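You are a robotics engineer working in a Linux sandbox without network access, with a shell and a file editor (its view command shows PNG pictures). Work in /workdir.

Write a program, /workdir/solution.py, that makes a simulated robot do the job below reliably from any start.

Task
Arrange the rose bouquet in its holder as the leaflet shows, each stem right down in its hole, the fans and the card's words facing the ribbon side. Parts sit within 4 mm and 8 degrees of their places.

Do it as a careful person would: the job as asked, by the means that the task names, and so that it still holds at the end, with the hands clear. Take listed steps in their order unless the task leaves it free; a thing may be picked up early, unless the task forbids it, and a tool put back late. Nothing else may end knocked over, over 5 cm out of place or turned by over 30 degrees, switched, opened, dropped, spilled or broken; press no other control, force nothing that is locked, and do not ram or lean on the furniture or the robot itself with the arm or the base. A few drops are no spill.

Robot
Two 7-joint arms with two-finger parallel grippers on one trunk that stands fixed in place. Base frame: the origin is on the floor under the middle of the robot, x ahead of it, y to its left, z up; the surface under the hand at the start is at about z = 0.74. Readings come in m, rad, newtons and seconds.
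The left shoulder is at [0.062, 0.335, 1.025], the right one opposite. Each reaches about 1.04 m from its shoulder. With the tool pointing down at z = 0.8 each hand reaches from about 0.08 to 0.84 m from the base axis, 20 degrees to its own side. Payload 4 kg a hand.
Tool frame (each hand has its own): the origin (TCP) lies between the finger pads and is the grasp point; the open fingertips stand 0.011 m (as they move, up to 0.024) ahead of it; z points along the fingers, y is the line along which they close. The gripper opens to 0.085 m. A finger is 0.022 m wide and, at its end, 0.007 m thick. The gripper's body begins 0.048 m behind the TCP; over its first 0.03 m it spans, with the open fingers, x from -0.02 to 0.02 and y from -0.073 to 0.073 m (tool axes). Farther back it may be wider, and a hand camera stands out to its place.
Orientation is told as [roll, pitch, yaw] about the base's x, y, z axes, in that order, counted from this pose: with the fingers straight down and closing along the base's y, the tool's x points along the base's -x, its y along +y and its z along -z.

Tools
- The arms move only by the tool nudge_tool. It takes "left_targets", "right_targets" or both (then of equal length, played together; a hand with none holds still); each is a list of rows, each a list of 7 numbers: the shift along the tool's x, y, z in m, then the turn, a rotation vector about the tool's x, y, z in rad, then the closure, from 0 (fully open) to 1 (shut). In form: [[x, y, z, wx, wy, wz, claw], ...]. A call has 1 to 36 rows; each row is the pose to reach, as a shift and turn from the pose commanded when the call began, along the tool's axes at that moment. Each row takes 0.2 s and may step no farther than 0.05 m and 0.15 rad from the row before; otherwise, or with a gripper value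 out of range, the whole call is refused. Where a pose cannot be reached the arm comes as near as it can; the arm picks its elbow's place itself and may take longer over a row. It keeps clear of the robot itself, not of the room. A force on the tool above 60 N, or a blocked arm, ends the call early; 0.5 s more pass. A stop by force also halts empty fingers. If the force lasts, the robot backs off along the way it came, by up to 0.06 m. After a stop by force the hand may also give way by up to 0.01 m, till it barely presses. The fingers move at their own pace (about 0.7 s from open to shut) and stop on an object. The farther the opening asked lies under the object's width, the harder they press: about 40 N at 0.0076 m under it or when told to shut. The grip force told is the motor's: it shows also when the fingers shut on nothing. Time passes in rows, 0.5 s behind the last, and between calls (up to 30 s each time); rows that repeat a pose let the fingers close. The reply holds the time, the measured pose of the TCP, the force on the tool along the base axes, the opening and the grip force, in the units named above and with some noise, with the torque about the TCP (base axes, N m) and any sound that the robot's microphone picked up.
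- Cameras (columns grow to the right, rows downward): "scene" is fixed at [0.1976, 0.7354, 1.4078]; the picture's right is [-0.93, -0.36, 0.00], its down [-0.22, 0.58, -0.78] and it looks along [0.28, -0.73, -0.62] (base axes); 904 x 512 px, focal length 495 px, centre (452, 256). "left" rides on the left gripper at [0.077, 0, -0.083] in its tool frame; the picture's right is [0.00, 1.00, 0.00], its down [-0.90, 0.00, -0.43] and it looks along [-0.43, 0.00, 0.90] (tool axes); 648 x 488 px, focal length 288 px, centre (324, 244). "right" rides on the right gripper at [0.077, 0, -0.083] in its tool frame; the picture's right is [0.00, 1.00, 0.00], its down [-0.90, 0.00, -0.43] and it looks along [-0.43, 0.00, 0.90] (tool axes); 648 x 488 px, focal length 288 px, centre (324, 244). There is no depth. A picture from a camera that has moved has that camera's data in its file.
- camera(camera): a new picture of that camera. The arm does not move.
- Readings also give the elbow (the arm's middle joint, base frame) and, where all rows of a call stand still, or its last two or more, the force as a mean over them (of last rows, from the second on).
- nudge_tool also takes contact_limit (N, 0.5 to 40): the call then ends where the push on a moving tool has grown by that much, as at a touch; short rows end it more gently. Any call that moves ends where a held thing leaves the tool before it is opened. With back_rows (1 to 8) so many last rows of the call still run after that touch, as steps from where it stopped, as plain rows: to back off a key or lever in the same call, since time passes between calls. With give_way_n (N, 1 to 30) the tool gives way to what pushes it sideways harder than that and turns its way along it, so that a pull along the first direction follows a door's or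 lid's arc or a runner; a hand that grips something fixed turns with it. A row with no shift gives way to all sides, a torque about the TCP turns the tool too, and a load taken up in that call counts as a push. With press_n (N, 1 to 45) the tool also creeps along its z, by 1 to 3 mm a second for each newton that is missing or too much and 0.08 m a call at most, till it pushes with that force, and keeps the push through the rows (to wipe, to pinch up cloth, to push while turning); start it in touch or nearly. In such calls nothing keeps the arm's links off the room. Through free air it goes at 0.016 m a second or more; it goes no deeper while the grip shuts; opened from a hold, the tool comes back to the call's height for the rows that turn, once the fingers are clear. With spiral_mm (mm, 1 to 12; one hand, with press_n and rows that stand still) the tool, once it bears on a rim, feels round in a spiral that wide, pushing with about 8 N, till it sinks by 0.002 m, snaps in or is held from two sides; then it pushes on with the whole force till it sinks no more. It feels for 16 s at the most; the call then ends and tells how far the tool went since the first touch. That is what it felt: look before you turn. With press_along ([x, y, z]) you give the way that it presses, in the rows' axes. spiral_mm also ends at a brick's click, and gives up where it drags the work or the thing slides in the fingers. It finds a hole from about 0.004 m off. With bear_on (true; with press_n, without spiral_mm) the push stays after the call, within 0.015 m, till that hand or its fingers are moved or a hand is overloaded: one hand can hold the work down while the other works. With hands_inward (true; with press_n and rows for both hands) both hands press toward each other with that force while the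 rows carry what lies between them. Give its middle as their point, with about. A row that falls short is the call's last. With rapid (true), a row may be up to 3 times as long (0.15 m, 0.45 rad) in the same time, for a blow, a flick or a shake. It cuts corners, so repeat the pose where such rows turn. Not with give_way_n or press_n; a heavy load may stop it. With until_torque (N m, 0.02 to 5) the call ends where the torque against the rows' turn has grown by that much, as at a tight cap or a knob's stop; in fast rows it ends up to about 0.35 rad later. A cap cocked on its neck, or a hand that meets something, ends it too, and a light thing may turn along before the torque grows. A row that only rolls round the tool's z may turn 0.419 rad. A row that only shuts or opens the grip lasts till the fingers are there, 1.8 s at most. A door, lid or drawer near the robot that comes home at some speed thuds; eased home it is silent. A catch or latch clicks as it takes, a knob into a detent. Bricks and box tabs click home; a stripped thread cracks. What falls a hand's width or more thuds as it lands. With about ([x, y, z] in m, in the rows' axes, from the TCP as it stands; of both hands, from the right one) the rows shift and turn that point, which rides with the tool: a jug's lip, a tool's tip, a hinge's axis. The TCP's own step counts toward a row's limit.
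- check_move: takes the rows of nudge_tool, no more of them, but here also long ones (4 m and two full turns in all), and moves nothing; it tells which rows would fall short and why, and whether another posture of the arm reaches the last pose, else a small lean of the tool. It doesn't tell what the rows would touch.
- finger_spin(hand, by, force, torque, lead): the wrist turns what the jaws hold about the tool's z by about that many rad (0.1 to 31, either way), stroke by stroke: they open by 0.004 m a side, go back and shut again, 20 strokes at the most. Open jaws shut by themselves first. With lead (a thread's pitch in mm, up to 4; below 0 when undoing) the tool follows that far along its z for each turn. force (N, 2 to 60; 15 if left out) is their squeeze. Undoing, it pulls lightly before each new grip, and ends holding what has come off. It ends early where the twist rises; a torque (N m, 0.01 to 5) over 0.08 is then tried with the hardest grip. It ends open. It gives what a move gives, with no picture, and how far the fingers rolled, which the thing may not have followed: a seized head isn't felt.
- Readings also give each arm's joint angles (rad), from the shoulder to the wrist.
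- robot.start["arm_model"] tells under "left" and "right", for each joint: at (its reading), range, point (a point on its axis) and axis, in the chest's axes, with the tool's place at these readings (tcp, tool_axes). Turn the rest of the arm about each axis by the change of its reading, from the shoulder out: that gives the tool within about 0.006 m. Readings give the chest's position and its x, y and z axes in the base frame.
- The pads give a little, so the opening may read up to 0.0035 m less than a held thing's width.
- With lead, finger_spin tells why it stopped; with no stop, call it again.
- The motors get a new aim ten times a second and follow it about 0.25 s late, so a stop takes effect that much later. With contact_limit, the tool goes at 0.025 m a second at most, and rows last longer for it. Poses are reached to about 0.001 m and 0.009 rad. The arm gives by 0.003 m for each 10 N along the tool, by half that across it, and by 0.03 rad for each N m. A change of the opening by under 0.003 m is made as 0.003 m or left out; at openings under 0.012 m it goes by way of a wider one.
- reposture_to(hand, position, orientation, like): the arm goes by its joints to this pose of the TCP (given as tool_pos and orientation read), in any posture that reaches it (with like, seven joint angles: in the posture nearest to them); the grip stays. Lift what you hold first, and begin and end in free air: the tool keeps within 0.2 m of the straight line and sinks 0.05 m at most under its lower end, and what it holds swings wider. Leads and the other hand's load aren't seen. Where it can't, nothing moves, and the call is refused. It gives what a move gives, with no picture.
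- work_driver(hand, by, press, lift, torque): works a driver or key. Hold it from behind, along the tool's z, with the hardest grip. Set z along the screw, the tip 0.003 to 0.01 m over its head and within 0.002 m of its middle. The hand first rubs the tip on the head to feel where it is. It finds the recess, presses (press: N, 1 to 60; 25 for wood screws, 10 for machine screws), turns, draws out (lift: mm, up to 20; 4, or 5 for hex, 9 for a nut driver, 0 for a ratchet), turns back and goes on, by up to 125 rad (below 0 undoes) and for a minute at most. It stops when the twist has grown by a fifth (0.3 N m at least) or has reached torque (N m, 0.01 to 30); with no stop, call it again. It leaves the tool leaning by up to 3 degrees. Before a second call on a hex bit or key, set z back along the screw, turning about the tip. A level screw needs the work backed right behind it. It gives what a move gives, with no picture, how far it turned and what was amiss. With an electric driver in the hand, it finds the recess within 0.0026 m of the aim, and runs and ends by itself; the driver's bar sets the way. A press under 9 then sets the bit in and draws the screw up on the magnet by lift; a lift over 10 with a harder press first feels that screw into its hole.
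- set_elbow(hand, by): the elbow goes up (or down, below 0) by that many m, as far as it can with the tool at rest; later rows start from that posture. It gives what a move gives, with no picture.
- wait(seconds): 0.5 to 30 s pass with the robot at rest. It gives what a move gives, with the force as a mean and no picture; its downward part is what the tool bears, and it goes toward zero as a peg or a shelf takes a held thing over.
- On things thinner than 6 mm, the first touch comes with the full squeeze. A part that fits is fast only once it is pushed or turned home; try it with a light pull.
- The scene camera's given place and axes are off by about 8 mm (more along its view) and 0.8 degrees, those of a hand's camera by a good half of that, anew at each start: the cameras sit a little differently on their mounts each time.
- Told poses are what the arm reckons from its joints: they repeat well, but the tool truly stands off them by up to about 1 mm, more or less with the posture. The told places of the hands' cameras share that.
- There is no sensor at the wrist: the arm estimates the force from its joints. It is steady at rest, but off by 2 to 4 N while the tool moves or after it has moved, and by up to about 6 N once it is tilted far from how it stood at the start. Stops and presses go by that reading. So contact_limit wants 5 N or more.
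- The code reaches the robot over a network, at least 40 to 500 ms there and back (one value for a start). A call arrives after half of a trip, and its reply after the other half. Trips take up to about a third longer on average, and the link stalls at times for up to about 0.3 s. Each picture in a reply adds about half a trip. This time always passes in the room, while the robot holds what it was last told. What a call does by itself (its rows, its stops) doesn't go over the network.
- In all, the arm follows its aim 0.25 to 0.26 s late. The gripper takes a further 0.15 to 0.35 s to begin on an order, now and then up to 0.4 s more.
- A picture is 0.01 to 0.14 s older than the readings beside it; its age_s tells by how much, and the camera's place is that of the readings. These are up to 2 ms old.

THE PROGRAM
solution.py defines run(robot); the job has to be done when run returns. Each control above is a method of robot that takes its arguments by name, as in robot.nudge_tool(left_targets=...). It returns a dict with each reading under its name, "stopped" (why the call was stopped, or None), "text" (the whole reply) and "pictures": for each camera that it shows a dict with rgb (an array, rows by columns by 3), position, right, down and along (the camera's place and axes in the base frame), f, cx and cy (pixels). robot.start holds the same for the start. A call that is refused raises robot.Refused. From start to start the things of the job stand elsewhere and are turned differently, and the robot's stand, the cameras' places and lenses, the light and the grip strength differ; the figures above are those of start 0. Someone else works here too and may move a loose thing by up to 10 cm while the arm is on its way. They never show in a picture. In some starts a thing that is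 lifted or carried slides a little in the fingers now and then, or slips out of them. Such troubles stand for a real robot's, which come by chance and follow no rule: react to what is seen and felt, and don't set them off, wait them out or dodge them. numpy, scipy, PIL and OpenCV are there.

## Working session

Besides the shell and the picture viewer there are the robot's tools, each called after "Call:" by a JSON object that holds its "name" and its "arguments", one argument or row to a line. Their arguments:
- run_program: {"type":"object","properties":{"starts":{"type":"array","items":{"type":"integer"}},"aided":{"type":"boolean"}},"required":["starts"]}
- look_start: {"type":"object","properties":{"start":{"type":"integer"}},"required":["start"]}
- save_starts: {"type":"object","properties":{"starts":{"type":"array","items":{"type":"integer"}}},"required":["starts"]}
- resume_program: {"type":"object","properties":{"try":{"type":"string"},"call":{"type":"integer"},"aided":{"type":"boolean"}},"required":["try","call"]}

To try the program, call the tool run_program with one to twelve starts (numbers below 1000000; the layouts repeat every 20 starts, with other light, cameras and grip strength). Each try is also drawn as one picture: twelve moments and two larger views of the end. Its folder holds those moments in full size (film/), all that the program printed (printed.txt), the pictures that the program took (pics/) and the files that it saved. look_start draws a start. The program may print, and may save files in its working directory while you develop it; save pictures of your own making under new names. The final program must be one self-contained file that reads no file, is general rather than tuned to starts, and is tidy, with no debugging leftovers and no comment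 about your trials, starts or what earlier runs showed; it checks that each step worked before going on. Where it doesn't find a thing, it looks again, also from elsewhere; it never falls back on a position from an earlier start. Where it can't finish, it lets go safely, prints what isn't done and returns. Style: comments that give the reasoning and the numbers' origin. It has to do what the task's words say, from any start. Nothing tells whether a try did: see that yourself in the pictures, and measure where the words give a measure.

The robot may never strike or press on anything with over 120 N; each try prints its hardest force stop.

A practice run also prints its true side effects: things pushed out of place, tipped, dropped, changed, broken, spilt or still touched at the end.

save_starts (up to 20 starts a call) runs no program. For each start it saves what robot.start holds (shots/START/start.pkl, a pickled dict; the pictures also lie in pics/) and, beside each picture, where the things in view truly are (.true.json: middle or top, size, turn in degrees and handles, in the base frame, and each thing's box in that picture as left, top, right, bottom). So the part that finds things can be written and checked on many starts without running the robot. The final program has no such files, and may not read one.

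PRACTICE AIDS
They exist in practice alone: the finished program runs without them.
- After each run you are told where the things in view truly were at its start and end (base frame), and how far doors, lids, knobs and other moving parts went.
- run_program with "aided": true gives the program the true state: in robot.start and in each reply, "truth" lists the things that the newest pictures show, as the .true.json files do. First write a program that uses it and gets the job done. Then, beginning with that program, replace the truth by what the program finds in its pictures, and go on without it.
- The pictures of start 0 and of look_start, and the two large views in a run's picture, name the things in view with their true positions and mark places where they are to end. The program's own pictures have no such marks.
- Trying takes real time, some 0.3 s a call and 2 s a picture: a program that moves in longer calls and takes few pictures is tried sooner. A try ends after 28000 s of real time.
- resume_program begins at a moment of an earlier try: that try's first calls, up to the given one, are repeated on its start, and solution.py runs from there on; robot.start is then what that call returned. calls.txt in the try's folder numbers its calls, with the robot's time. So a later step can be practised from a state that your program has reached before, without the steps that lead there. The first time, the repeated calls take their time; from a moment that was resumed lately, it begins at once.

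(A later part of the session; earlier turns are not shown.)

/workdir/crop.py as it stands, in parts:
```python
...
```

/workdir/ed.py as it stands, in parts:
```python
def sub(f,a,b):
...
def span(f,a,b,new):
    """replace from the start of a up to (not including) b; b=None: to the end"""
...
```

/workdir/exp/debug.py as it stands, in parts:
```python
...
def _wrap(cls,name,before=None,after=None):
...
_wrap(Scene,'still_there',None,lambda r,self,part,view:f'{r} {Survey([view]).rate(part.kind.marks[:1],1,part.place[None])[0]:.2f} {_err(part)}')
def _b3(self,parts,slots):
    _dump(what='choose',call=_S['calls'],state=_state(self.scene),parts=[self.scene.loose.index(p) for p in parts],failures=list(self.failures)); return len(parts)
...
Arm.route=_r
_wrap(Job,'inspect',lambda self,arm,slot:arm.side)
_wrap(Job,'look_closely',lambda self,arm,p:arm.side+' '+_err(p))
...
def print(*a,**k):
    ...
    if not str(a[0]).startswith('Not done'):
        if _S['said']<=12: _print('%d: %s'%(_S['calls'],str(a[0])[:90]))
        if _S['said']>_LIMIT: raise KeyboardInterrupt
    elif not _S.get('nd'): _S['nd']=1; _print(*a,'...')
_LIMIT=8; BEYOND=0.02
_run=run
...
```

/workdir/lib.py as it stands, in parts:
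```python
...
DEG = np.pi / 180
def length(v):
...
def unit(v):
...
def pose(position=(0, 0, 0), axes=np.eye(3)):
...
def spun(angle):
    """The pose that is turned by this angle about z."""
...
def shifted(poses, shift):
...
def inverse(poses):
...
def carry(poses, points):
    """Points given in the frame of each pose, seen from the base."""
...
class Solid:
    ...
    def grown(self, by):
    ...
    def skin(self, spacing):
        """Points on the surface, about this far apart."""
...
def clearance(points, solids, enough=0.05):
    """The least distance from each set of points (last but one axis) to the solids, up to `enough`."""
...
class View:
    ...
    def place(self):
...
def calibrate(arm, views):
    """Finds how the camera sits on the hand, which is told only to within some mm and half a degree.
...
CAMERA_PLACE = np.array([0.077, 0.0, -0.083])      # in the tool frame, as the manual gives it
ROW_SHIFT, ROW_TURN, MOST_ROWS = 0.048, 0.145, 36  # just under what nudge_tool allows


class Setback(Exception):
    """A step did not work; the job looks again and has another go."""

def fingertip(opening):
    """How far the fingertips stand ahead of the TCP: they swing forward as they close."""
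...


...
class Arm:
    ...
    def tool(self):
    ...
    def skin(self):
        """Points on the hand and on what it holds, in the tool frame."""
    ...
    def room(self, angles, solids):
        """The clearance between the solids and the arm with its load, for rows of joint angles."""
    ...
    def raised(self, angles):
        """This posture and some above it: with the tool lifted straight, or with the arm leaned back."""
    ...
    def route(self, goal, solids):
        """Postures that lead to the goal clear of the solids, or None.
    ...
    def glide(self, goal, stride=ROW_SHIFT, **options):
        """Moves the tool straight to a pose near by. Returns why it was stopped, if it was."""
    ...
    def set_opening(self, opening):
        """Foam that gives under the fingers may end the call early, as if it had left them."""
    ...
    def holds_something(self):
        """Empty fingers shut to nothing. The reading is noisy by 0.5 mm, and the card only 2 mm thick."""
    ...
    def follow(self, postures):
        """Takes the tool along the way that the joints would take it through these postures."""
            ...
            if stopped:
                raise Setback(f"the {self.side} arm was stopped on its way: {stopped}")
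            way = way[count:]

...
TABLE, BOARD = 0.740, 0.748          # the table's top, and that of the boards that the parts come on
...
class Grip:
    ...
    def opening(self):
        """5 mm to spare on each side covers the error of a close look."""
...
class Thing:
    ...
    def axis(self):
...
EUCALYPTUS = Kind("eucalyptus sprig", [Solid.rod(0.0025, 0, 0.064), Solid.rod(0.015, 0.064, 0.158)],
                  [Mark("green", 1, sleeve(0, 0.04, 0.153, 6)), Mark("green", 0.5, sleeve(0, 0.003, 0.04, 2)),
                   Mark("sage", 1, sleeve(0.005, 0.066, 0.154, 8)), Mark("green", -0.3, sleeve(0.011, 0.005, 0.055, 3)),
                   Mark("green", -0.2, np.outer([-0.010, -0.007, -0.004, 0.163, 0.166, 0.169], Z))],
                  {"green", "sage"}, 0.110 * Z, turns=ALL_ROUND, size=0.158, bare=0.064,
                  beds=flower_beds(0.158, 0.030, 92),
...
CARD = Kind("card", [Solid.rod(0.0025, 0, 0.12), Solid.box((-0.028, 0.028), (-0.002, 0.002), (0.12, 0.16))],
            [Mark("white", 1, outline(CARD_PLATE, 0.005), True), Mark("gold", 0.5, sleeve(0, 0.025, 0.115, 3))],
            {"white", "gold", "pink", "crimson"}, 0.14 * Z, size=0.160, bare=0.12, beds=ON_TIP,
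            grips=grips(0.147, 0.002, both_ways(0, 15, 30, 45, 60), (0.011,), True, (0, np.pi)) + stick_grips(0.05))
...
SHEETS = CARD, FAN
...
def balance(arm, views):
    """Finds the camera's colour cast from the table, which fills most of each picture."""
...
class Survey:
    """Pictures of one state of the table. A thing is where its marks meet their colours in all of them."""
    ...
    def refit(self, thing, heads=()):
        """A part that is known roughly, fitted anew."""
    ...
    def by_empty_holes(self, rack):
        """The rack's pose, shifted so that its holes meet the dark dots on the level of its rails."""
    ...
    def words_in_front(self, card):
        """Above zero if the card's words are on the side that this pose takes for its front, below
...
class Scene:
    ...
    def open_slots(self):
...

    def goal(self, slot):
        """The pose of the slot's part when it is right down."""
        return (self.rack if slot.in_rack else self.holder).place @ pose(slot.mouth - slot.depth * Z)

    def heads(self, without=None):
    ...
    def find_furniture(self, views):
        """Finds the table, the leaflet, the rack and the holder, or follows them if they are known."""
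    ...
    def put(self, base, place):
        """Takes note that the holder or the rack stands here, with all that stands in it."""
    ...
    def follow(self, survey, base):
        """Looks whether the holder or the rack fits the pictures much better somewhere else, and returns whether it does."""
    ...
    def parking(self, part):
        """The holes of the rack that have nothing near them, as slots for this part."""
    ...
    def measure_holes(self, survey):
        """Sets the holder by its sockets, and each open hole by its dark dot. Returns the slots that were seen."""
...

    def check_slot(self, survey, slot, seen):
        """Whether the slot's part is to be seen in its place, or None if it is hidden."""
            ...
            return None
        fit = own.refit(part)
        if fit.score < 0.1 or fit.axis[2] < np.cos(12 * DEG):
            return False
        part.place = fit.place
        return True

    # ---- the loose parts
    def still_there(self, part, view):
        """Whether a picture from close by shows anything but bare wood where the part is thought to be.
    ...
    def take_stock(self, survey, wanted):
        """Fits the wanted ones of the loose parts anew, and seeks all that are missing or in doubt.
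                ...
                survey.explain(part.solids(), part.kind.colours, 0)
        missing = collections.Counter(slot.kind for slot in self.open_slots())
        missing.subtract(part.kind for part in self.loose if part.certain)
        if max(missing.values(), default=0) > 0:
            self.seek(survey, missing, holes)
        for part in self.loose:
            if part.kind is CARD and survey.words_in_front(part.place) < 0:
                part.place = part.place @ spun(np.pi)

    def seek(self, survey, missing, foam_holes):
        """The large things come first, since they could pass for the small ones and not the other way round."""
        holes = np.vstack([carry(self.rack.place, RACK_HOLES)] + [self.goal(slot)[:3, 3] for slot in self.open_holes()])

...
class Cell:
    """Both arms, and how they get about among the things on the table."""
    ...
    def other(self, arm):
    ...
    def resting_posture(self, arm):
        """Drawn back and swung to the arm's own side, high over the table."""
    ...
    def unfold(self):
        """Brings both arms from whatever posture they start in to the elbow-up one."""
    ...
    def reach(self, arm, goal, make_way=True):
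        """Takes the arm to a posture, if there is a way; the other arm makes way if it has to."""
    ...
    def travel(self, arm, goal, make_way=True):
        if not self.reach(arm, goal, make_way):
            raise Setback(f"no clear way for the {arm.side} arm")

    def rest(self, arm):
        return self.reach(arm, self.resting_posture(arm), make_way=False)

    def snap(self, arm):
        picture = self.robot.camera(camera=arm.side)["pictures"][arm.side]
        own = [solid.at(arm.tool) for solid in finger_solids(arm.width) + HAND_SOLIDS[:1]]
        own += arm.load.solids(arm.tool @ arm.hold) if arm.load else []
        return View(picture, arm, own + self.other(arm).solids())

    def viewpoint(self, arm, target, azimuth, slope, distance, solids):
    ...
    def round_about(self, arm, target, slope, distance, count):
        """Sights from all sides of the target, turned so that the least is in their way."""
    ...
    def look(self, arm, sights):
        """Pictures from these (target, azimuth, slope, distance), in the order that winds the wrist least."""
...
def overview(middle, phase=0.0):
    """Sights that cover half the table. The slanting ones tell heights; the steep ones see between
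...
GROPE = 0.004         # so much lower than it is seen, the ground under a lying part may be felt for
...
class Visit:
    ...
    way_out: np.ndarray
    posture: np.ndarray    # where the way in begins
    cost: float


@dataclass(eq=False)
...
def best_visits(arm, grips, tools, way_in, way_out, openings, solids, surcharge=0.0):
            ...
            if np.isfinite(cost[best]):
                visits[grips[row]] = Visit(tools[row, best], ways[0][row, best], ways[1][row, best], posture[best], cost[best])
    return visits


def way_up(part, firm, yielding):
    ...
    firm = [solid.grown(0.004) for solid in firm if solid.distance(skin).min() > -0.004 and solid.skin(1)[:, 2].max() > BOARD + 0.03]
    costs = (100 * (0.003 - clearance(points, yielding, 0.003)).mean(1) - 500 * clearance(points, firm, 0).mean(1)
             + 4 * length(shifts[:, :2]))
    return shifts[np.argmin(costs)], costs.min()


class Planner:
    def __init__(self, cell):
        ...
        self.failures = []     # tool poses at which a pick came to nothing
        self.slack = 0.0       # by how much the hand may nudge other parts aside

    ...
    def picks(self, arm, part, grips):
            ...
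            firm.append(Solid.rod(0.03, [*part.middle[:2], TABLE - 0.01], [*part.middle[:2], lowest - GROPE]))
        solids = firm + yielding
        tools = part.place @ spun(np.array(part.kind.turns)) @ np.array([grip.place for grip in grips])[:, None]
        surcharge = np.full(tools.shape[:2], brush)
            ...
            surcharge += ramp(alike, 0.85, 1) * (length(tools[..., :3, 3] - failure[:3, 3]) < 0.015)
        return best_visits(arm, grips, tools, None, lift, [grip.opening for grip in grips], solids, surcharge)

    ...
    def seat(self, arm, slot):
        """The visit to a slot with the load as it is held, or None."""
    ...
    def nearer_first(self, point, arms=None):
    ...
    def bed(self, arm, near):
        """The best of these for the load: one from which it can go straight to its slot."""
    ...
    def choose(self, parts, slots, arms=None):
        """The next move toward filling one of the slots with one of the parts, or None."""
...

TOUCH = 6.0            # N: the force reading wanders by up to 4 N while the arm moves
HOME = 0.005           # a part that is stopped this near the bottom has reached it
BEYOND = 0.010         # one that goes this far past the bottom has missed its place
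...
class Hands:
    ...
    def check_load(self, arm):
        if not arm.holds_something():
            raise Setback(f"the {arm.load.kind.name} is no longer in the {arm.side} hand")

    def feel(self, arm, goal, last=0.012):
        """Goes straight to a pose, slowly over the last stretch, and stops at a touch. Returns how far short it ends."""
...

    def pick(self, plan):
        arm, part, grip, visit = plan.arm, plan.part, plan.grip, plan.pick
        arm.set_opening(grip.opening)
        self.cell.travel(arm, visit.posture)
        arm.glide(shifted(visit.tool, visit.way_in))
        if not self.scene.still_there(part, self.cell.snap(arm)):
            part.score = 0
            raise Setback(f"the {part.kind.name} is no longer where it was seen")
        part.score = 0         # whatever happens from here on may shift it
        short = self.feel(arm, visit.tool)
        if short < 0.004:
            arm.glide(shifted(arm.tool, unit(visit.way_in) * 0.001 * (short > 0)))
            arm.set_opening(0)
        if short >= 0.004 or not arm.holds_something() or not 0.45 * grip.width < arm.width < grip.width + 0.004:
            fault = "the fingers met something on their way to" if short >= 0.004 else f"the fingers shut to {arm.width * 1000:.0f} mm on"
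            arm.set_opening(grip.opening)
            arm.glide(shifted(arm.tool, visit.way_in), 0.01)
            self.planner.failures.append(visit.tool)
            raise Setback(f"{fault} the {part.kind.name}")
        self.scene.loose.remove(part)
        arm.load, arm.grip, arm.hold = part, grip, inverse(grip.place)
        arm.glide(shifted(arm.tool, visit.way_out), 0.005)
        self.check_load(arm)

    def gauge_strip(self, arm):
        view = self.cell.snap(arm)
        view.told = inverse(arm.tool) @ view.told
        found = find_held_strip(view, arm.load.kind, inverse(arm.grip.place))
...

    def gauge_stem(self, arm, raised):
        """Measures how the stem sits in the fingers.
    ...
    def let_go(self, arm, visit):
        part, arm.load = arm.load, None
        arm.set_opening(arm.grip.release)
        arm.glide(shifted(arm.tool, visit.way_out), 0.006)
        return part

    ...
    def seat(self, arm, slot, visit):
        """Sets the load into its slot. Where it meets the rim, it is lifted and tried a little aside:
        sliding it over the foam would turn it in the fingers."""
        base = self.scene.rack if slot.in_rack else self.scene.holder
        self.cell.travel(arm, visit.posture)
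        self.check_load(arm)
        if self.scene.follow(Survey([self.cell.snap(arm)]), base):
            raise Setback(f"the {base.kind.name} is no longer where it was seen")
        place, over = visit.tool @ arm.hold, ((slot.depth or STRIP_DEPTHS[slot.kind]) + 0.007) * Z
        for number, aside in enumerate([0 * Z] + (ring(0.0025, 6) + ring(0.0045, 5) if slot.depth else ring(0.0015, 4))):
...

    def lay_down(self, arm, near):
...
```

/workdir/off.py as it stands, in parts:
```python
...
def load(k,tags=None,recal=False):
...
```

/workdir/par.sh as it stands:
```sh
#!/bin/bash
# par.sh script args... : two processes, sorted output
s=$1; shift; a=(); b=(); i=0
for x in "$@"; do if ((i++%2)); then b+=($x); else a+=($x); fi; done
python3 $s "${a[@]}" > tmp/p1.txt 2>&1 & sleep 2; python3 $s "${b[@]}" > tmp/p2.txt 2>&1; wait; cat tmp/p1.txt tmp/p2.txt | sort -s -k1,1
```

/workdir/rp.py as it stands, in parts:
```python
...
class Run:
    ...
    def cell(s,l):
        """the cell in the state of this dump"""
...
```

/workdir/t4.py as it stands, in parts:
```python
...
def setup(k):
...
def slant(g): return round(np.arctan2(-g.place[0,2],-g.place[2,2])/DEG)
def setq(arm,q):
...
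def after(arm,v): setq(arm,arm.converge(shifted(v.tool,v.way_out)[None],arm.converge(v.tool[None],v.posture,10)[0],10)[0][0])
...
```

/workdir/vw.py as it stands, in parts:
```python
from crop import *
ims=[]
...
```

```bash
cd /workdir && cp -r src /workdir/tmp/src_ctx6 && python3 - <<'EOF'
from ed import *
# ---- planner
sub('h','''    posture: np.ndarray    # where the way in begins
    cost: float
''','''    posture: np.ndarray    # where the way in begins
    opening: float
    cost: float
''')
sub('h','posture[best], cost[best])','posture[best], opening, cost[best])')
sub('h','''        solids = firm + yielding
''','''            firm = [solid.grown(-self.slack / 3) if solid.skin(1)[:, 2].max() > BOARD else solid for solid in firm]
        solids = firm + yielding
''')
sub('h','[grip.opening for grip in grips], solids, surcharge)','[grip.opening - 0.4 * self.slack for grip in grips], solids, surcharge)')
sub('h','''# by how much the hand may nudge other parts aside''','''# by how much the hand may nudge other parts aside; the other margins shrink with it''')
# ---- arm
sub('c','''def fingertip(opening):''','''class Surprise(Setback):
    """Things are not as they were thought to be, and the whole table has to be looked at anew."""


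def fingertip(opening):''')
sub('c','''raise Setback(f"the {self.side} arm was stopped on its way''','''raise Surprise(f"the {self.side} arm was stopped on its way''')
# ---- cell
sub('g','''    def rest(self, arm):
        return self.reach(arm, self.resting_posture(arm), make_way=False)
''','''    def rest(self, arm):
        posture = self.resting_posture(arm)
        return np.abs(posture - arm.angles).max() < 0.3 or self.reach(arm, posture, make_way=False)

    def begin(self, arm, visit):
        """Takes the arm to where a visit begins. Visits are planned with the other arm out of the way."""
        self.rest(self.other(arm))
        self.travel(arm, visit.posture)
''')
# ---- scene
sub('f','''        return (self.rack if slot.in_rack else self.holder).place @ pose(slot.mouth - slot.depth * Z)
''','''        return self.base(slot).place @ pose(slot.mouth - slot.depth * Z)
''')
sub('f','''    def goal(self, slot):''','''    def base(self, slot):
        return self.rack if slot.in_rack else self.holder

    def missing(self):
        """How many parts of each kind are neither in their slots nor surely known to lie somewhere."""
        return (collections.Counter(slot.kind for slot in self.open_slots())
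                - collections.Counter(part.kind for part in self.loose if part.certain))

    def goal(self, slot):''')
span('f','''        missing = collections.Counter(slot.kind for slot in self.open_slots())
        missing.subtract''','''        for part in self.loose:
            if part.kind is CARD''','''        if self.missing():
            self.seek(survey, self.missing(), holes)
''')
sub('f','''                part.place = part.place @ spun(np.pi)
''','''                part.place = part.place @ spun(np.pi)
        for slot in self.open_slots():
            slot.part = next((part for part in self.loose if part.certain and self.fills(part, slot)), None)
            self.loose = [part for part in self.loose if part is not slot.part]
''')
sub('f','''    def check_slot(self, survey, slot, seen):''','''    def fills(self, part, slot):
        """Whether the part is in this slot, by the task's measures. A flower may lean by the play in its hole."""
        off = inverse(self.goal(slot)) @ part.place
        facing = (off @ spun(np.array(part.kind.turns)))[:, 0, 0].max()
        return (part.kind is slot.kind and (part.standing or not slot.depth) and length(off[:3, 3]) < 0.004
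                and off[2, 2] > np.cos(12 * DEG) and (facing > np.cos(8 * DEG) or part.kind not in SHEETS + STRIPS))

    def check_slot(self, survey, slot, seen):''')
sub('f','''        fit = own.refit(part)
        if fit.score < 0.1 or fit.axis[2] < np.cos(12 * DEG):
            return False
        part.place = fit.place
        return True
''','''        fit = own.refit(part)
        if fit.score < 0.1 or fit.axis[2] < np.cos(12 * DEG) or part.kind is CARD and own.words_in_front(fit.place) < -0.01:
            return False
        part.place = fit.place
        return True
''')
# ---- hands
span('i','''    def pick(self, plan):''','''    def gauge_strip''','''    def pick(self, plan):
        arm, part, grip, visit = plan.arm, plan.part, plan.grip, plan.pick
        arm.set_opening(visit.opening)
        self.cell.begin(arm, visit)
        arm.glide(shifted(visit.tool, visit.way_in))
        present = self.scene.still_there(part, self.cell.snap(arm))
        part.score = 0         # whatever happens from here on may shift it
        if not present:
            raise Setback(f"the {part.kind.name} is no longer where it was seen")
        short, fault = self.feel(arm, visit.tool), "the fingers met something on their way to"
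        if short < GROPE + 0.001:
            arm.glide(shifted(arm.tool, unit(visit.way_in) * 0.001 * (short > 0)))
            arm.set_opening(0)
            # Foam gives by half, and so do the leaves of a sprig.
            held = arm.holds_something() and 0.35 * grip.width < arm.width < grip.width + 0.004
            fault = None if held else f"the fingers shut to {arm.width * 1000:.0f} mm on"
        if fault:
            arm.set_opening(visit.opening)
            arm.glide(shifted(arm.tool, visit.way_in), 0.01)
            self.planner.failures.append(visit.tool)
            raise Setback(f"{fault} the {part.kind.name}")
        self.scene.loose.remove(part)
        arm.load, arm.grip, arm.hold = part, grip, inverse(grip.place)
        arm.glide(shifted(arm.tool, visit.way_out), 0.005)
        self.check_load(arm)

''')
sub('i','''            raise Setback(f"the {arm.load.kind.name} is no longer in''','''            raise Surprise(f"the {arm.load.kind.name} is no longer in''')
sub('i','''        arm.set_opening(arm.grip.release)
''','''        arm.set_opening(visit.opening)
''')
sub('i','''        base = self.scene.rack if slot.in_rack else self.scene.holder
        self.cell.travel(arm, visit.posture)
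''','''        base = self.scene.base(slot)
        self.cell.begin(arm, visit)
''')
sub('i','''        place, over = visit.tool @ arm.hold, ((slot.depth''','''        place = pose(self.scene.goal(slot)[:3, 3], (visit.tool @ arm.hold)[:3, :3])
        over = ((slot.depth''')
sub('i','''        self.cell.travel(arm, visit.posture)
        self.check_load(arm)
        self.feel(arm, shifted(visit.tool, -0.002 * Z), 0.02)''','''        self.cell.begin(arm, visit)
        self.check_load(arm)
        self.feel(arm, shifted(visit.tool, -0.002 * Z), 0.02)''')
EOF
cat > src/j_job.py <<'EOF'


# ----------------------------------------------------------------------------------------------
# The job
# ----------------------------------------------------------------------------------------------

MOST_SETBACKS = 40
MOST_ATTEMPTS = 3      # at a slot, with one grip
# Where the right and the left camera aim in a survey: first at the middles of the table's halves,
# then, while something is missing, toward its near, far and left parts.
SURVEY_AIMS = [[(0.49, -0.28), (0.46, 0.24)], [(0.40, -0.12), (0.44, 0.46)], [(0.58, -0.36), (0.56, 0.10)]]


@dataclass
class Errand:
    """What is to become of the part in the hand."""
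    slot: Slot
    origin: np.ndarray
    attempts: int = 0


class Job:
    def __init__(self, robot):
        self.cell = Cell(robot)
        self.scene, self.planner = self.cell.scene, Planner(self.cell)
        self.hands = Hands(self.cell, self.planner)
        self.arms = self.cell.right, self.cell.left
        self.surveys = 0
        self.survey_due = True
        self.errand = None
        self.measured = None       # the arm that has measured the holder or the rack since it was last touched, and which

    def loaded(self):
        return next((arm for arm in self.arms if arm.load), None)

    def survey_table(self):
        """Pictures of the whole table, from other sides each time, until all parts are accounted for."""
        for aims in SURVEY_AIMS:
            views, phase = [], 0.2 + 0.4 * self.surveys
            self.surveys += 1
            for arm, aim in zip(self.arms, aims):
                own = self.cell.look(arm, overview(np.r_[aim, TABLE + 0.04], phase))
                if not self.scene.holder:
                    calibrate(arm, own)
                    balance(arm, own)
                views += own
            self.scene.find_furniture(views)
            self.scene.take_stock(self.scene.survey(views), list(self.scene.loose))
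            if not self.scene.missing():
                break
        self.survey_due, self.measured = False, None

    def inspect(self, arm, slot, slope=73 * DEG, count=3):
        """Measures a slot with the camera of the arm that will fill it, and checks what is in the holder."""
        base = self.scene.base(slot)
        for _ in range(3):
            target = carry(base.place, slot.mouth * (1 if slot.in_rack else [0.6, 0.5, 1]))
            survey = Survey(self.cell.look(arm, self.cell.round_about(arm, target, slope, 0.24, count)))
            if not self.scene.follow(survey, base):
                break
        self.measured = arm, base
        if slot.in_rack:
            self.scene.put(base, survey.by_empty_holes(base.place))
            return
        seen = self.scene.measure_holes(survey)
        for filled in self.scene.slots:
            if filled.part and self.scene.check_slot(survey, filled, seen) is False:
                filled.part = None
                raise Surprise(f"the {filled.name} is not in its place")

    def look_closely(self, arm, part):
        """Returns the parts that this look has found, or found again."""
        count, slope = (3, 62 * DEG) if part.standing or part.kind in STRIPS else (4, 58 * DEG)
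        target = part.middle if part.standing else carry(part.place, part.kind.middle * 0.7)
        views = self.cell.look(arm, self.cell.round_about(arm, target, slope, 0.25, count))
        survey = self.scene.survey(views)
        if length(self.scene.rack.middle - target) < 0.2:
            self.scene.follow(survey, self.scene.rack)
        self.scene.take_stock(survey, [other for other in self.scene.loose if length(other.middle - part.middle) < 0.12])
        return [other for other in self.scene.loose if other.certain and length(other.middle - part.middle) < 0.12]

    def next_plan(self):
        """A plan whose part, and whose slot, the acting arm has just seen for itself; None if all slots are filled."""
        seen, plan = {}, None
        for _ in range(10):
            slots = [slot for slot in self.scene.open_slots() if slot.step == self.scene.open_slots()[0].step]
            if not slots:
                return None
            parts = [part for part in self.scene.loose if any(slot.kind is part.kind for slot in slots)]
            doubted = next((part for part in parts if not part.certain and part not in seen), None)
            if doubted:
                arm = self.planner.nearer_first(doubted.middle)[0]
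                seen |= {doubted: None} | dict.fromkeys(self.look_closely(arm, doubted), arm)
                continue
            parts = [part for part in parts if part.certain]
            # The arm that has looked keeps the task, unless its look has shown that to be much harder.
            again = plan and self.planner.choose([part for part in parts if seen.get(part) is plan.arm] or parts, slots, [plan.arm])
            plan = again if again and again.cost < plan.cost + 1.5 else self.planner.choose(parts, slots)
            if not plan:
                raise Surprise(f"no part for the {slots[0].name} " + ("can be gripped" if parts else "is to be seen"))
            if plan.slot and self.measured != (plan.arm, self.scene.base(plan.slot)):
                self.inspect(plan.arm, plan.slot)
            elif seen.get(plan.part) is plan.arm:
                return plan
            seen |= dict.fromkeys(self.look_closely(plan.arm, plan.part), plan.arm)
        raise Surprise("the parts don't look the same from one look to the next")

    def take_next(self):
        plan = self.next_plan()
        if plan:
            self.errand = Errand(plan.slot, plan.part.middle)
            self.hands.pick(plan)

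    def deliver(self, arm):
        """Brings the load to its slot. If that keeps failing it is put aside, to be gripped anew."""
        errand, kind = self.errand, arm.load.kind
        self.hands.check_load(arm)
        if errand.slot and errand.attempts >= MOST_ATTEMPTS:
            holes = self.scene.parking(arm.load) if kind in SHEETS and not errand.slot.in_rack else []
            errand.slot, errand.attempts = next((hole for hole in holes if self.planner.seat(arm, hole)), None), 0
        errand.attempts += 1
        slot = errand.slot
        if not slot:
            part = self.hands.lay_down(arm, errand.origin)
        else:
            if self.measured != (arm, self.scene.base(slot)):
                self.inspect(arm, slot)
            if not slot.depth:
                self.hands.gauge_strip(arm)
            elif arm.grip.final:
                self.hands.gauge_stem(arm, 0.04 * (errand.attempts - 1))
            visit = self.planner.seat(arm, slot)
            if not visit:
                errand.attempts = MOST_ATTEMPTS
                raise Setback(f"the {slot.name} can't be set in as it is held")
            self.measured = None
            part = self.hands.seat(arm, slot, visit)
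        if slot in self.scene.slots:
            slot.part = part
        else:
            self.scene.loose.append(replace(part, laid=part.laid + 1))

    def step(self):
        """Does the next thing that is due. Returns False once a last look has found all parts in their slots."""
        if self.loaded():
            self.deliver(self.loaded())
        elif self.survey_due:
            self.survey_table()
        elif self.scene.open_slots():
            self.take_next()
        else:
            self.inspect(self.planner.nearer_first(self.scene.holder.middle)[0], self.scene.slots[1], 58 * DEG, 4)
            return False
        return True

    def take_note(self, setback):
        print(f"Setback: {setback}")
        self.survey_due |= isinstance(setback, Surprise)
        if self.loaded() and not self.loaded().holds_something():
            self.loaded().load, self.survey_due = None, True

    def finish(self):
        """Puts down what is still held, draws both arms back and tells what is left."""
        for arm in self.arms:
            try:
                if arm.load:
                    self.scene.loose.append(self.hands.lay_down(arm, self.errand.origin))
                self.cell.rest(arm)
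            except Setback as setback:
                self.take_note(setback)
        for slot in self.scene.open_slots():
            print(f"Not done: the {slot.name}")

    def do(self):
        for _ in range(MOST_SETBACKS):
            try:
                if not self.surveys:
                    self.cell.unfold()
                while self.step():
                    pass
                break
            except Setback as setback:
                self.take_note(setback)
        self.finish()


def run(robot):
    Job(robot).do()
EOF
python3 - <<'EOF'
from ed import *
sub('exp/debug.py','def _b3(self,parts,slots):','def _b3(self,parts,slots,*a):')
sub('exp/debug.py',"_wrap(Job,'inspect',lambda self,arm,slot:arm.side)","_wrap(Job,'inspect',lambda self,arm,slot,*a:arm.side)")
sub('exp/debug.py','_LIMIT=8; BEYOND=0.02','_LIMIT=12')
sub('exp/debug.py',"str(a[0])[:90]","str(a[0])[9:90]")
EOF
python3 build.py lib; ls; cat build.py; time ./par.sh t4.py 19 22
```

```text
__pycache__
a1.py
a2.py
build.py
cal.py
calib_test.py
crop.py
dev.py
ed.py
ev.py
exp
geo.py
kin0.py
lib.py
mont.py
off.py
p2.sh
par.sh
pics
pics.py
rp.py
runs
shots
solution.py
src
src_v1
start0
t1.py
t2.py
t3.py
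t4.py
t5.py
t6.py
t7.py
t8.py
tmp
tr.sh
truth.py
vw.py
"""build.py [exp file]: src/*.py -> lib.py (always) and solution.py (plus the experiment's run, if given)"""
import sys,glob,os
os.chdir('/workdir')
text=''.join(open(f).read() for f in sorted(glob.glob('src/*.py')))
open('lib.py','w').write(text)
if len(sys.argv)>1 and sys.argv[1]=='lib': sys.exit()
if len(sys.argv)>1: text+='\n\n'+open(sys.argv[1]).read()
open('solution.py','w').write(text)
print(len(text.splitlines()),'lines')
19 ~wh11_sR77:3.1 wh11_R-50:3.3 ~~re12_sR-77:4.3 ~wh14_sR77:4.5 ~eu16_sR-90:3.5 !bed eu16_R-50:2.0 61
22 ~~re12_R60:4.6 ~wh11_sR77:6.8 ~re13_sR77:3.1 ~eu15_sR90:2.9 ~eu16_sR90:2.9 74
real	1m17.307s
user	2m15.230s
sys	0m0.834s
```

```bash
cd /workdir && cat > tmp/d2.py <<'EOF'
import sys; sys.path.insert(0,'/workdir')
from t4 import *
cell,sc=setup(19); pl=Planner(cell)
part=sc.loose[16]; sc.loose=[part]
for a in (cell.left,cell.right): setq(a,cell.resting_posture(a))
print(part.place[:3,3].round(3),part.axis.round(2),carry(inverse(sc.leaflet.place),part.place[:3,3]).round(3),carry(inverse(sc.leaflet.place),carry(part.place,0.158*Z)).round(3))
plan=pl.choose([part],[s for s in sc.slots if s.kind is EUCALYPTUS]); arm=plan.arm
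print(slant(plan.grip),plan.pick.way_out.round(3),plan.pick.tool[:3,2].round(2))
sc.loose=[]; arm.load,arm.grip,arm.hold=part,plan.grip,inverse(plan.grip.place); after(arm,plan.pick); arm.readings[arm.side+'_gripper_width']=plan.grip.width
print(arm.room(arm.raised(arm.angles),sc.solids()).round(3))
v,new=pl.bed(arm,part.middle); print(arm.room(arm.raised(v.posture),sc.solids()).round(3), arm.route(v.posture,sc.solids()) is not None)
EOF
python3 tmp/d2.py; python3 vw.py 19@0.72,-0.1,0.76 | cut -c1-300
```

```text
[ 0.722 -0.215  0.745] [ 0.21  0.98 -0.01] [ 0.045 -0.312  0.005] [ 0.054 -0.154  0.004]
-90 [0.031 0.    0.063] [ 0.06 -0.02 -1.  ]
[ 0.018 -0.001 -0.002 -0.001  0.041  0.046  0.045  0.049  0.05 ]
[0.024 0.024 0.025 0.045 0.024 0.026 0.05  0.024 0.028 0.05  0.045 0.05  0.05 ] True
19 [('euc', [0.73, -0.146, 0.755], 87)] [('eucaly@[ 0.745 -0.107  0.745] t90 s0.84', array([ 0.722, -0.215,  0.745]))]
```

```bash
cd /workdir && python3 - <<'EOF'
from ed import *
sub('h','''    costs = (100 * (0.003 - clearance(points, yielding, 0.003)).mean(1) - 500 * clearance(points, firm, 0).mean(1)
             + 4 * length(shifts[:, :2]))
''','''    onward = points[:, -1:] + np.outer(np.linspace(0, 0.1, 12), Z)[:, None]
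    costs = (100 * (0.003 - clearance(points, yielding, 0.003)).mean(1) + 4 * length(shifts[:, :2])
             - 500 * (clearance(points, firm, 0) + clearance(onward, firm, 0)).mean(1))
''')
sub('g','''        if not self.reach(arm, goal, make_way):
            raise Setback(f"no clear way for the {arm.side} arm")
''','''        if not self.reach(arm, goal, make_way):
            arm.glide(shifted(arm.tool, Z * np.clip(1.1 - arm.tool[2, 3], 0, 0.04)), 0.005, contact_limit=TOUCH)
            raise Setback(f"no clear way for the {arm.side} arm")
''')
sub('i','''TOUCH = 6.0            # N: the force reading wanders by up to 4 N while the arm moves
''','')
sub('c','''ROW_SHIFT, ROW_TURN, MOST_ROWS = 0.048, 0.145, 36  # just under what nudge_tool allows
''','''ROW_SHIFT, ROW_TURN, MOST_ROWS = 0.048, 0.145, 36  # just under what nudge_tool allows
TOUCH = 6.0                                        # N: the force reading wanders by up to 4 N in a move
''')
EOF
python3 build.py exp/debug.py; python3 tmp/d2.py
```

```text
2456 lines
[ 0.722 -0.215  0.745] [ 0.21  0.98 -0.01] [ 0.045 -0.312  0.005] [ 0.054 -0.154  0.004]
-90 [-0.021 -0.098  0.015] [ 0.06 -0.02 -1.  ]
[0.005 0.042 0.041 0.047 0.046 0.046 0.046 0.046 0.046 0.049 0.046 0.05  0.05 ]
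[0.024 0.024 0.025 0.045 0.024 0.026 0.05  0.024 0.028 0.05  0.045 0.05  0.05 ] True
```

Call:
{"name": "run_program", "arguments": {
  "starts": [100,101,102,103,104,105],
  "aided": true
}}

```text
start 100: the program ran to its end; ended at 2031 s after 1294 calls; force stops 0; side effects: none; picture: runs/021_start100/film.png
truly, at the start (base frame, m): bouquet holder middle [0.446, 0.008, 0.775], turned 178.0 degrees; low foam strip middle [0.357, 0.318, 0.77], turned 93.0 degrees; medium foam strip middle [0.433, 0.273, 0.78], turned -92.0 degrees; tall foam strip middle [0.507, 0.271, 0.79], turned -92.0 degrees; short rose middle [0.348, -0.2, 0.802], turned -90.0 degrees; short rose middle [0.35, -0.28, 0.802], turned -90.0 degrees; short rose middle [0.35, -0.358, 0.802], turned -90.0 degrees; short rose middle [0.491, -0.09, 0.794], turned -10.0 degrees; short rose middle [0.427, -0.28, 0.802], turned -90.0 degrees; short rose middle [0.438, -0.402, 0.763], turned 116.0 degrees; short rose middle [0.509, -0.15, 0.756], turned -45.0 degrees; short rose middle [0.503, -0.278, 0.802], turned -90.0 degrees; short rose middle [0.545, -0.334, 0.786], turned 94.0 degrees; eucalyptus sprig middle [0.589, -0.175, 0.766], turned 55.0 degrees; eucalyptus sprig middle [0.582, -0.276, 0.827], turned -92.0 degrees; card pick middle [0.576, -0.36, 0.828], turned -90.0 degrees
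truly, at the end (base frame, m): bouquet holder middle [0.446, 0.008, 0.775], turned 178.0 degrees; low foam strip middle [0.448, 0.066, 0.768], turned 178.0 degrees; medium foam strip middle [0.448, 0.015, 0.778], turned -2.0 degrees; tall foam strip middle [0.445, -0.034, 0.788], turned -2.0 degrees; short rose middle [0.395, 0.069, 0.808], turned -95.0 degrees; short rose middle [0.499, 0.065, 0.808], turned -60.0 degrees; short rose middle [0.448, 0.067, 0.808], turned -64.0 degrees; short rose middle [0.491, -0.089, 0.794], turned -10.0 degrees; short rose middle [0.475, 0.015, 0.828], turned -20.0 degrees; short rose middle [0.526, 0.014, 0.828], turned -137.0 degrees; short rose middle [0.509, -0.15, 0.756], turned -45.0 degrees; short rose middle [0.371, 0.016, 0.828], turned -49.0 degrees; short rose middle [0.545, -0.334, 0.786], turned 94.0 degrees; eucalyptus sprig middle [0.589, -0.175, 0.766], turned 54.0 degrees; eucalyptus sprig middle [0.582, -0.276, 0.827], turned -92.0 degrees; card pick middle [0.576, -0.36, 0.828], turned -90.0 degrees
490: the red rose in hole 4 of the middle row did not go down
698: the fingers met something on their way to the white rose
725: the fingers shut to 0 mm on the white rose
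754: the fingers shut to 0 mm on the white rose
780: the fingers shut to 0 mm on the white rose
806: the fingers shut to 0 mm on the white rose
836: the fingers shut to 0 mm on the white rose
848: no part for the white rose in hole 3 of the middle row is to be seen
1003: the fingers shut to 0 mm on the white rose
1054: no part for the white rose in hole 3 of the middle row is to be seen
1206: the fingers shut to 0 mm on the white rose
1246: the fingers shut to 0 mm on the white rose
ABORTED
real 1101 cpu 188 pics 313

start 101: the program ran to its end; ended at 3651 s after 2156 calls; force stops 0; side effects: bouquet fan1 is still touched; picture: runs/021_start101/film.png
truly, at the start (base frame, m): bouquet holder middle [0.532, -0.079, 0.775], turned -110.0 degrees; low foam strip middle [0.388, 0.252, 0.77], turned -104.0 degrees; medium foam strip middle [0.459, 0.234, 0.78], turned -104.0 degrees; tall foam strip middle [0.531, 0.216, 0.79], turned -104.0 degrees; short rose middle [0.361, -0.294, 0.757], turned -156.0 degrees; short rose middle [0.399, -0.41, 0.802], turned -87.0 degrees; short rose middle [0.421, -0.478, 0.787], turned 126.0 degrees; short rose middle [0.466, -0.289, 0.766], turned 67.0 degrees; short rose middle [0.508, -0.363, 0.785], turned 6.0 degrees; short rose middle [0.534, -0.468, 0.783], turned -52.0 degrees; short rose middle [0.576, -0.232, 0.758], turned -35.0 degrees; short rose middle [0.558, -0.4, 0.802], turned -85.0 degrees; short rose middle [0.561, -0.481, 0.802], turned -87.0 degrees; eucalyptus sprig middle [0.623, -0.255, 0.755], turned 92.0 degrees; eucalyptus sprig middle [0.692, -0.304, 0.755], turned -27.0 degrees; card pick middle [0.633, -0.477, 0.828], turned -87.0 degrees
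truly, at the end (base frame, m): bouquet holder middle [0.532, -0.078, 0.775], turned -110.0 degrees; low foam strip middle [0.477, -0.058, 0.768], turned 70.0 degrees; medium foam strip middle [0.525, -0.074, 0.778], turned 70.0 degrees; tall foam strip middle [0.57, -0.091, 0.788], turned 70.0 degrees; short rose middle [0.458, -0.107, 0.808], turned -86.0 degrees; short rose middle [0.497, -0.008, 0.808], turned -29.0 degrees; short rose middle [0.533, -0.048, 0.828], turned 27.0 degrees; short rose middle [0.517, -0.098, 0.828], turned -2.0 degrees; short rose middle [0.477, -0.056, 0.808], turned 58.0 degrees; short rose middle [0.553, -0.132, 0.848], turned -127.0 degrees; short rose middle [0.585, -0.046, 0.848], turned -80.0 degrees; short rose middle [0.553, 0.0, 0.828], turned -32.0 degrees; short rose middle [0.498, -0.149, 0.828], turned -88.0 degrees; eucalyptus sprig middle [0.6, -0.003, 0.873], turned -20.0 degrees; eucalyptus sprig middle [0.542, -0.173, 0.873], turned -20.0 degrees; card pick middle [0.571, -0.093, 0.874], turned -111.0 degrees
689: the red rose in hole 1 of the middle row is not in its place
811: the red rose in hole 4 of the back row did not go down
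844: the red rose in hole 4 of the back row did not go down
853: the pink rose in hole 3 of the front row is not in its place
1145: the red rose in hole 2 of the back row did not go down
1179: the red rose in hole 2 of the back row did not go down
1743: the eucalyptus sprig in hole 1 of the back row did not go down
1796: the white rose in hole 3 of the middle row is not in its place
1867: the white rose in hole 3 of the middle row is not in its place
1991: the card in hole 3 of the back row did not go down
2035: the pink rose in hole 1 of the front row is not in its place
2143: the stem of the fan is not to be seen in the hand
ABORTED
real 1880 cpu 332 pics 495

start 102: the program ran to its end; ended at 945 s after 730 calls; force stops 0; side effects: none; picture: runs/021_start102/film.png
truly, at the start (base frame, m): bouquet holder middle [0.459, -0.029, 0.775], turned 116.0 degrees; low foam strip middle [0.351, 0.248, 0.77], turned -87.0 degrees; medium foam strip middle [0.425, 0.252, 0.78], turned -87.0 degrees; tall foam strip middle [0.499, 0.256, 0.79], turned -87.0 degrees; short rose middle [0.318, -0.223, 0.768], turned -177.0 degrees; short rose middle [0.35, -0.33, 0.802], turned -90.0 degrees; short rose middle [0.35, -0.408, 0.802], turned -90.0 degrees; short rose middle [0.425, -0.206, 0.756], turned -132.0 degrees; short rose middle [0.423, -0.33, 0.802], turned -90.0 degrees; short rose middle [0.423, -0.408, 0.802], turned -90.0 degrees; short rose middle [0.492, -0.163, 0.756], turned -83.0 degrees; short rose middle [0.503, -0.331, 0.802], turned -90.0 degrees; short rose middle [0.531, -0.507, 0.755], turned -82.0 degrees; eucalyptus sprig middle [0.625, -0.207, 0.755], turned -173.0 degrees; eucalyptus sprig middle [0.596, -0.289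, 0.779], turned -58.0 degrees; card pick middle [0.576, -0.408, 0.828], turned -90.0 degrees
truly, at the end (base frame, m): bouquet holder middle [0.459, -0.029, 0.775], turned 116.0 degrees; low foam strip middle [0.34, 0.247, 0.77], turned -79.0 degrees; medium foam strip middle [0.426, 0.257, 0.78], turned -63.0 degrees; tall foam strip middle [0.522, 0.543, 0.782], turned 24.0 degrees; short rose middle [0.318, -0.223, 0.768], turned -177.0 degrees; short rose middle [0.35, -0.33, 0.802], turned -90.0 degrees; short rose middle [0.35, -0.408, 0.802], turned -90.0 degrees; short rose middle [0.425, -0.206, 0.756], turned -132.0 degrees; short rose middle [0.423, -0.33, 0.802], turned -90.0 degrees; short rose middle [0.423, -0.408, 0.802], turned -90.0 degrees; short rose middle [0.492, -0.163, 0.756], turned -83.0 degrees; short rose middle [0.503, -0.331, 0.802], turned -90.0 degrees; short rose middle [0.531, -0.507, 0.755], turned -82.0 degrees; eucalyptus sprig middle [0.625, -0.207, 0.755], turned -173.0 degrees; eucalyptus sprig middle [0.596, -0.289, 0.779], turned -58.0 degrees; card pick middle [0.576, -0.408, 0.828], turned -90.0 degrees
138: the fingers met something on their way to the low strip
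148: no part for the low strip is to be seen
250: the fingers shut to 0 mm on the low strip
279: the fingers met something on their way to the medium strip
298: the fingers met something on their way to the medium strip
323: the fingers met something on their way to the medium strip
344: the fingers met something on their way to the medium strip
354: no part for the low strip can be gripped
416: no part for the low strip can be gripped
541: no part for the low strip can be gripped
605: no part for the low strip can be gripped
667: no part for the low strip can be gripped
ABORTED
real 528 cpu 115 pics 206

start 103: the program ran to its end; ended at 2985 s after 1488 calls; force stops 0; side effects: none; picture: runs/021_start103/film.png
truly, at the start (base frame, m): bouquet holder middle [0.544, -0.001, 0.775], turned -175.0 degrees; low foam strip middle [0.446, 0.253, 0.77], turned -87.0 degrees; medium foam strip middle [0.52, 0.257, 0.78], turned -87.0 degrees; tall foam strip middle [0.594, 0.26, 0.79], turned -87.0 degrees; short rose middle [0.412, -0.189, 0.756], turned -45.0 degrees; short rose middle [0.45, -0.28, 0.802], turned -90.0 degrees; short rose middle [0.53, -0.481, 0.755], turned -31.0 degrees; short rose middle [0.489, -0.21, 0.768], turned 159.0 degrees; short rose middle [0.527, -0.28, 0.802], turned -90.0 degrees; short rose middle [0.527, -0.358, 0.802], turned -90.0 degrees; short rose middle [0.62, -0.173, 0.763], turned 97.0 degrees; short rose middle [0.604, -0.281, 0.802], turned -90.0 degrees; short rose middle [0.643, -0.398, 0.763], turned -180.0 degrees; eucalyptus sprig middle [0.726, -0.133, 0.755], turned 8.0 degrees; eucalyptus sprig middle [0.731, -0.356, 0.755], turned 19.0 degrees; card pick middle [0.676, -0.359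, 0.828], turned -90.0 degrees
truly, at the end (base frame, m): bouquet holder middle [0.544, 0.0, 0.775], turned -175.0 degrees; low foam strip middle [0.54, 0.057, 0.768], turned 5.0 degrees; medium foam strip middle [0.545, 0.009, 0.778], turned 5.0 degrees; tall foam strip middle [0.549, -0.04, 0.788], turned 5.0 degrees; short rose middle [0.591, 0.063, 0.808], turned 138.0 degrees; short rose middle [0.49, 0.051, 0.808], turned -67.0 degrees; short rose middle [0.569, 0.012, 0.828], turned -132.0 degrees; short rose middle [0.52, 0.005, 0.828], turned 22.0 degrees; short rose middle [0.539, 0.059, 0.808], turned -67.0 degrees; short rose middle [0.466, 0.0, 0.828], turned -54.0 degrees; short rose middle [0.594, -0.037, 0.848], turned -133.0 degrees; short rose middle [0.624, 0.015, 0.828], turned -115.0 degrees; short rose middle [0.504, -0.046, 0.848], turned 4.0 degrees; eucalyptus sprig middle [0.728, -0.152, 0.755], turned 47.0 degrees; eucalyptus sprig middle [0.731, -0.356, 0.755], turned 19.0 degrees; card pick middle [0.676, -0.36, 0.828], turned -90.0 degrees
325: the white rose in hole 2 of the front row did not go down
358: the white rose in hole 2 of the front row did not go down
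602: the red rose in hole 1 of the middle row did not go down
636: the red rose in hole 1 of the middle row did not go down
669: the red rose in hole 1 of the middle row did not go down
684: the red rose in hole 4 of the middle row is not in its place
759: the red rose in hole 4 of the middle row is not in its place
1119: the red rose in hole 4 of the back row did not go down
1152: the red rose in hole 4 of the back row did not go down
1161: the white rose in hole 3 of the middle row is not in its place
1296: the red rose in hole 4 of the back row did not go down
1330: the red rose in hole 4 of the back row did not go down
ABORTED
real 1477 cpu 199 pics 340

start 104: the program ran to its end; ended at 3296 s after 1789 calls; force stops 0; side effects: none; picture: runs/021_start104/film.png
truly, at the start (base frame, m): bouquet holder middle [0.388, -0.081, 0.775], turned -163.0 degrees; low foam strip middle [0.307, 0.232, 0.77], turned -95.0 degrees; medium foam strip middle [0.381, 0.226, 0.78], turned -95.0 degrees; tall foam strip middle [0.455, 0.219, 0.79], turned -95.0 degrees; short rose middle [0.254, -0.284, 0.755], turned -20.0 degrees; short rose middle [0.3, -0.38, 0.802], turned -90.0 degrees; short rose middle [0.282, -0.508, 0.755], turned 126.0 degrees; short rose middle [0.378, -0.267, 0.768], turned 123.0 degrees; short rose middle [0.377, -0.38, 0.802], turned -90.0 degrees; short rose middle [0.377, -0.458, 0.802], turned -90.0 degrees; short rose middle [0.49, -0.325, 0.763], turned 170.0 degrees; short rose middle [0.453, -0.379, 0.802], turned -90.0 degrees; short rose middle [0.472, -0.513, 0.755], turned 81.0 degrees; eucalyptus sprig middle [0.586, -0.5, 0.755], turned -22.0 degrees; eucalyptus sprig middle [0.532, -0.378, 0.827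], turned -90.0 degrees; card pick middle [0.526, -0.46, 0.828], turned -90.0 degrees
truly, at the end (base frame, m): bouquet holder middle [0.388, -0.081, 0.775], turned -163.0 degrees; low foam strip middle [0.372, -0.025, 0.768], turned 17.0 degrees; medium foam strip middle [0.385, -0.073, 0.778], turned 17.0 degrees; tall foam strip middle [0.401, -0.12, 0.788], turned 16.0 degrees; short rose middle [0.423, -0.011, 0.808], turned -105.0 degrees; short rose middle [0.321, -0.042, 0.808], turned -31.0 degrees; short rose middle [0.409, -0.067, 0.828], turned -170.0 degrees; short rose middle [0.361, -0.081, 0.828], turned -47.0 degrees; short rose middle [0.371, -0.027, 0.808], turned -37.0 degrees; short rose middle [0.461, -0.051, 0.828], turned -90.0 degrees; short rose middle [0.446, -0.106, 0.848], turned -78.0 degrees; short rose middle [0.311, -0.094, 0.828], turned -28.0 degrees; short rose middle [0.357, -0.131, 0.848], turned 30.0 degrees; eucalyptus sprig middle [0.317, -0.147, 0.873], turned -171.0 degrees; card pick middle [0.399, -0.12, 0.874], turned -164.0 degrees; pleated fan middle [0.523, 0.268, 0.845], turned -95.0 degrees
422: the pink rose in hole 1 of the front row is not in its place
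601: the red rose in hole 1 of the middle row did not go down
667: the fingers met something on their way to the white rose
1019: the eucalyptus sprig in hole 1 of the back row did not go down
1057: the eucalyptus sprig in hole 1 of the back row did not go down
1095: the eucalyptus sprig in hole 1 of the back row did not go down
1277: the eucalyptus sprig in hole 1 of the back row did not go down
1289: the red rose in hole 1 of the middle row is not in its place
1451: the red rose in hole 2 of the back row is not in its place
1563: the left arm was stopped on its way: stopped in row 7 (left hand): the held thing
1638: the pink rose in hole 1 of the front row is not in its place
1714: the pink rose in hole 1 of the front row is not in its place
ABORTED
real 1626 cpu 217 pics 420

start 105: the program ran to its end; ended at 2371 s after 1349 calls; force stops 0; side effects: none; picture: runs/021_start105/film.png
truly, at the start (base frame, m): bouquet holder middle [0.495, 0.103, 0.775], turned 7.0 degrees; low foam strip middle [0.32, 0.271, 0.77], turned 85.0 degrees; medium foam strip middle [0.427, 0.353, 0.78], turned -96.0 degrees; tall foam strip middle [0.528, 0.471, 0.789], turned 84.0 degrees; short rose middle [0.311, -0.096, 0.756], turned 98.0 degrees; short rose middle [0.344, -0.231, 0.802], turned -89.0 degrees; short rose middle [0.345, -0.309, 0.802], turned -89.0 degrees; short rose middle [0.419, -0.151, 0.802], turned -89.0 degrees; short rose middle [0.421, -0.231, 0.802], turned -89.0 degrees; short rose middle [0.454, -0.287, 0.764], turned 8.0 degrees; short rose middle [0.497, -0.15, 0.802], turned -89.0 degrees; short rose middle [0.498, -0.227, 0.802], turned -89.0 degrees; short rose middle [0.549, -0.408, 0.755], turned -8.0 degrees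; eucalyptus sprig middle [0.558, -0.111, 0.766], turned 49.0 degrees; eucalyptus sprig middle [0.576, -0.227, 0.827], turned -89.0 degrees; card pick middle [0.571, -0.309, 0.828], turned -90.0 degrees
truly, at the end (base frame, m): bouquet holder middle [0.496, 0.103, 0.775], turned 7.0 degrees; low foam strip middle [0.504, 0.045, 0.768], turned -173.0 degrees; medium foam strip middle [0.497, 0.094, 0.778], turned -173.0 degrees; tall foam strip middle [0.492, 0.143, 0.788], turned 7.0 degrees; short rose middle [0.453, 0.041, 0.808], turned 44.0 degrees; short rose middle [0.554, 0.05, 0.808], turned -73.0 degrees; short rose middle [0.472, 0.091, 0.828], turned -29.0 degrees; short rose middle [0.505, 0.045, 0.808], turned -74.0 degrees; short rose middle [0.521, 0.098, 0.828], turned -123.0 degrees; short rose middle [0.539, 0.149, 0.848], turned 38.0 degrees; short rose middle [0.418, 0.085, 0.828], turned -65.0 degrees; short rose middle [0.445, 0.138, 0.848], turned -141.0 degrees; eucalyptus sprig middle [0.559, -0.111, 0.766], turned 49.0 degrees; eucalyptus sprig middle [0.576, -0.226, 0.827], turned -89.0 degrees; card pick middle [0.571, -0.309, 0.828], turned -89.0 degrees; pleated fan middle [0.569, 0.393, 0.845], turned -96.0 degrees
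486: the red rose in hole 1 of the middle row is not in its place
654: the red rose in hole 1 of the middle row did not go down
684: the red rose in hole 1 of the middle row did not go down
715: the red rose in hole 1 of the middle row did not go down
801: the red rose is no longer where it was seen
857: the red rose in hole 1 of the middle row did not go down
886: the red rose in hole 1 of the middle row did not go down
916: the red rose in hole 1 of the middle row did not go down
988: the red rose in hole 1 of the middle row did not go down
1017: the red rose in hole 1 of the middle row did not go down
1047: the red rose in hole 1 of the middle row did not go down
1072: the pink rose in hole 3 of the front row is not in its place
ABORTED
real 1261 cpu 195 pics 320
```

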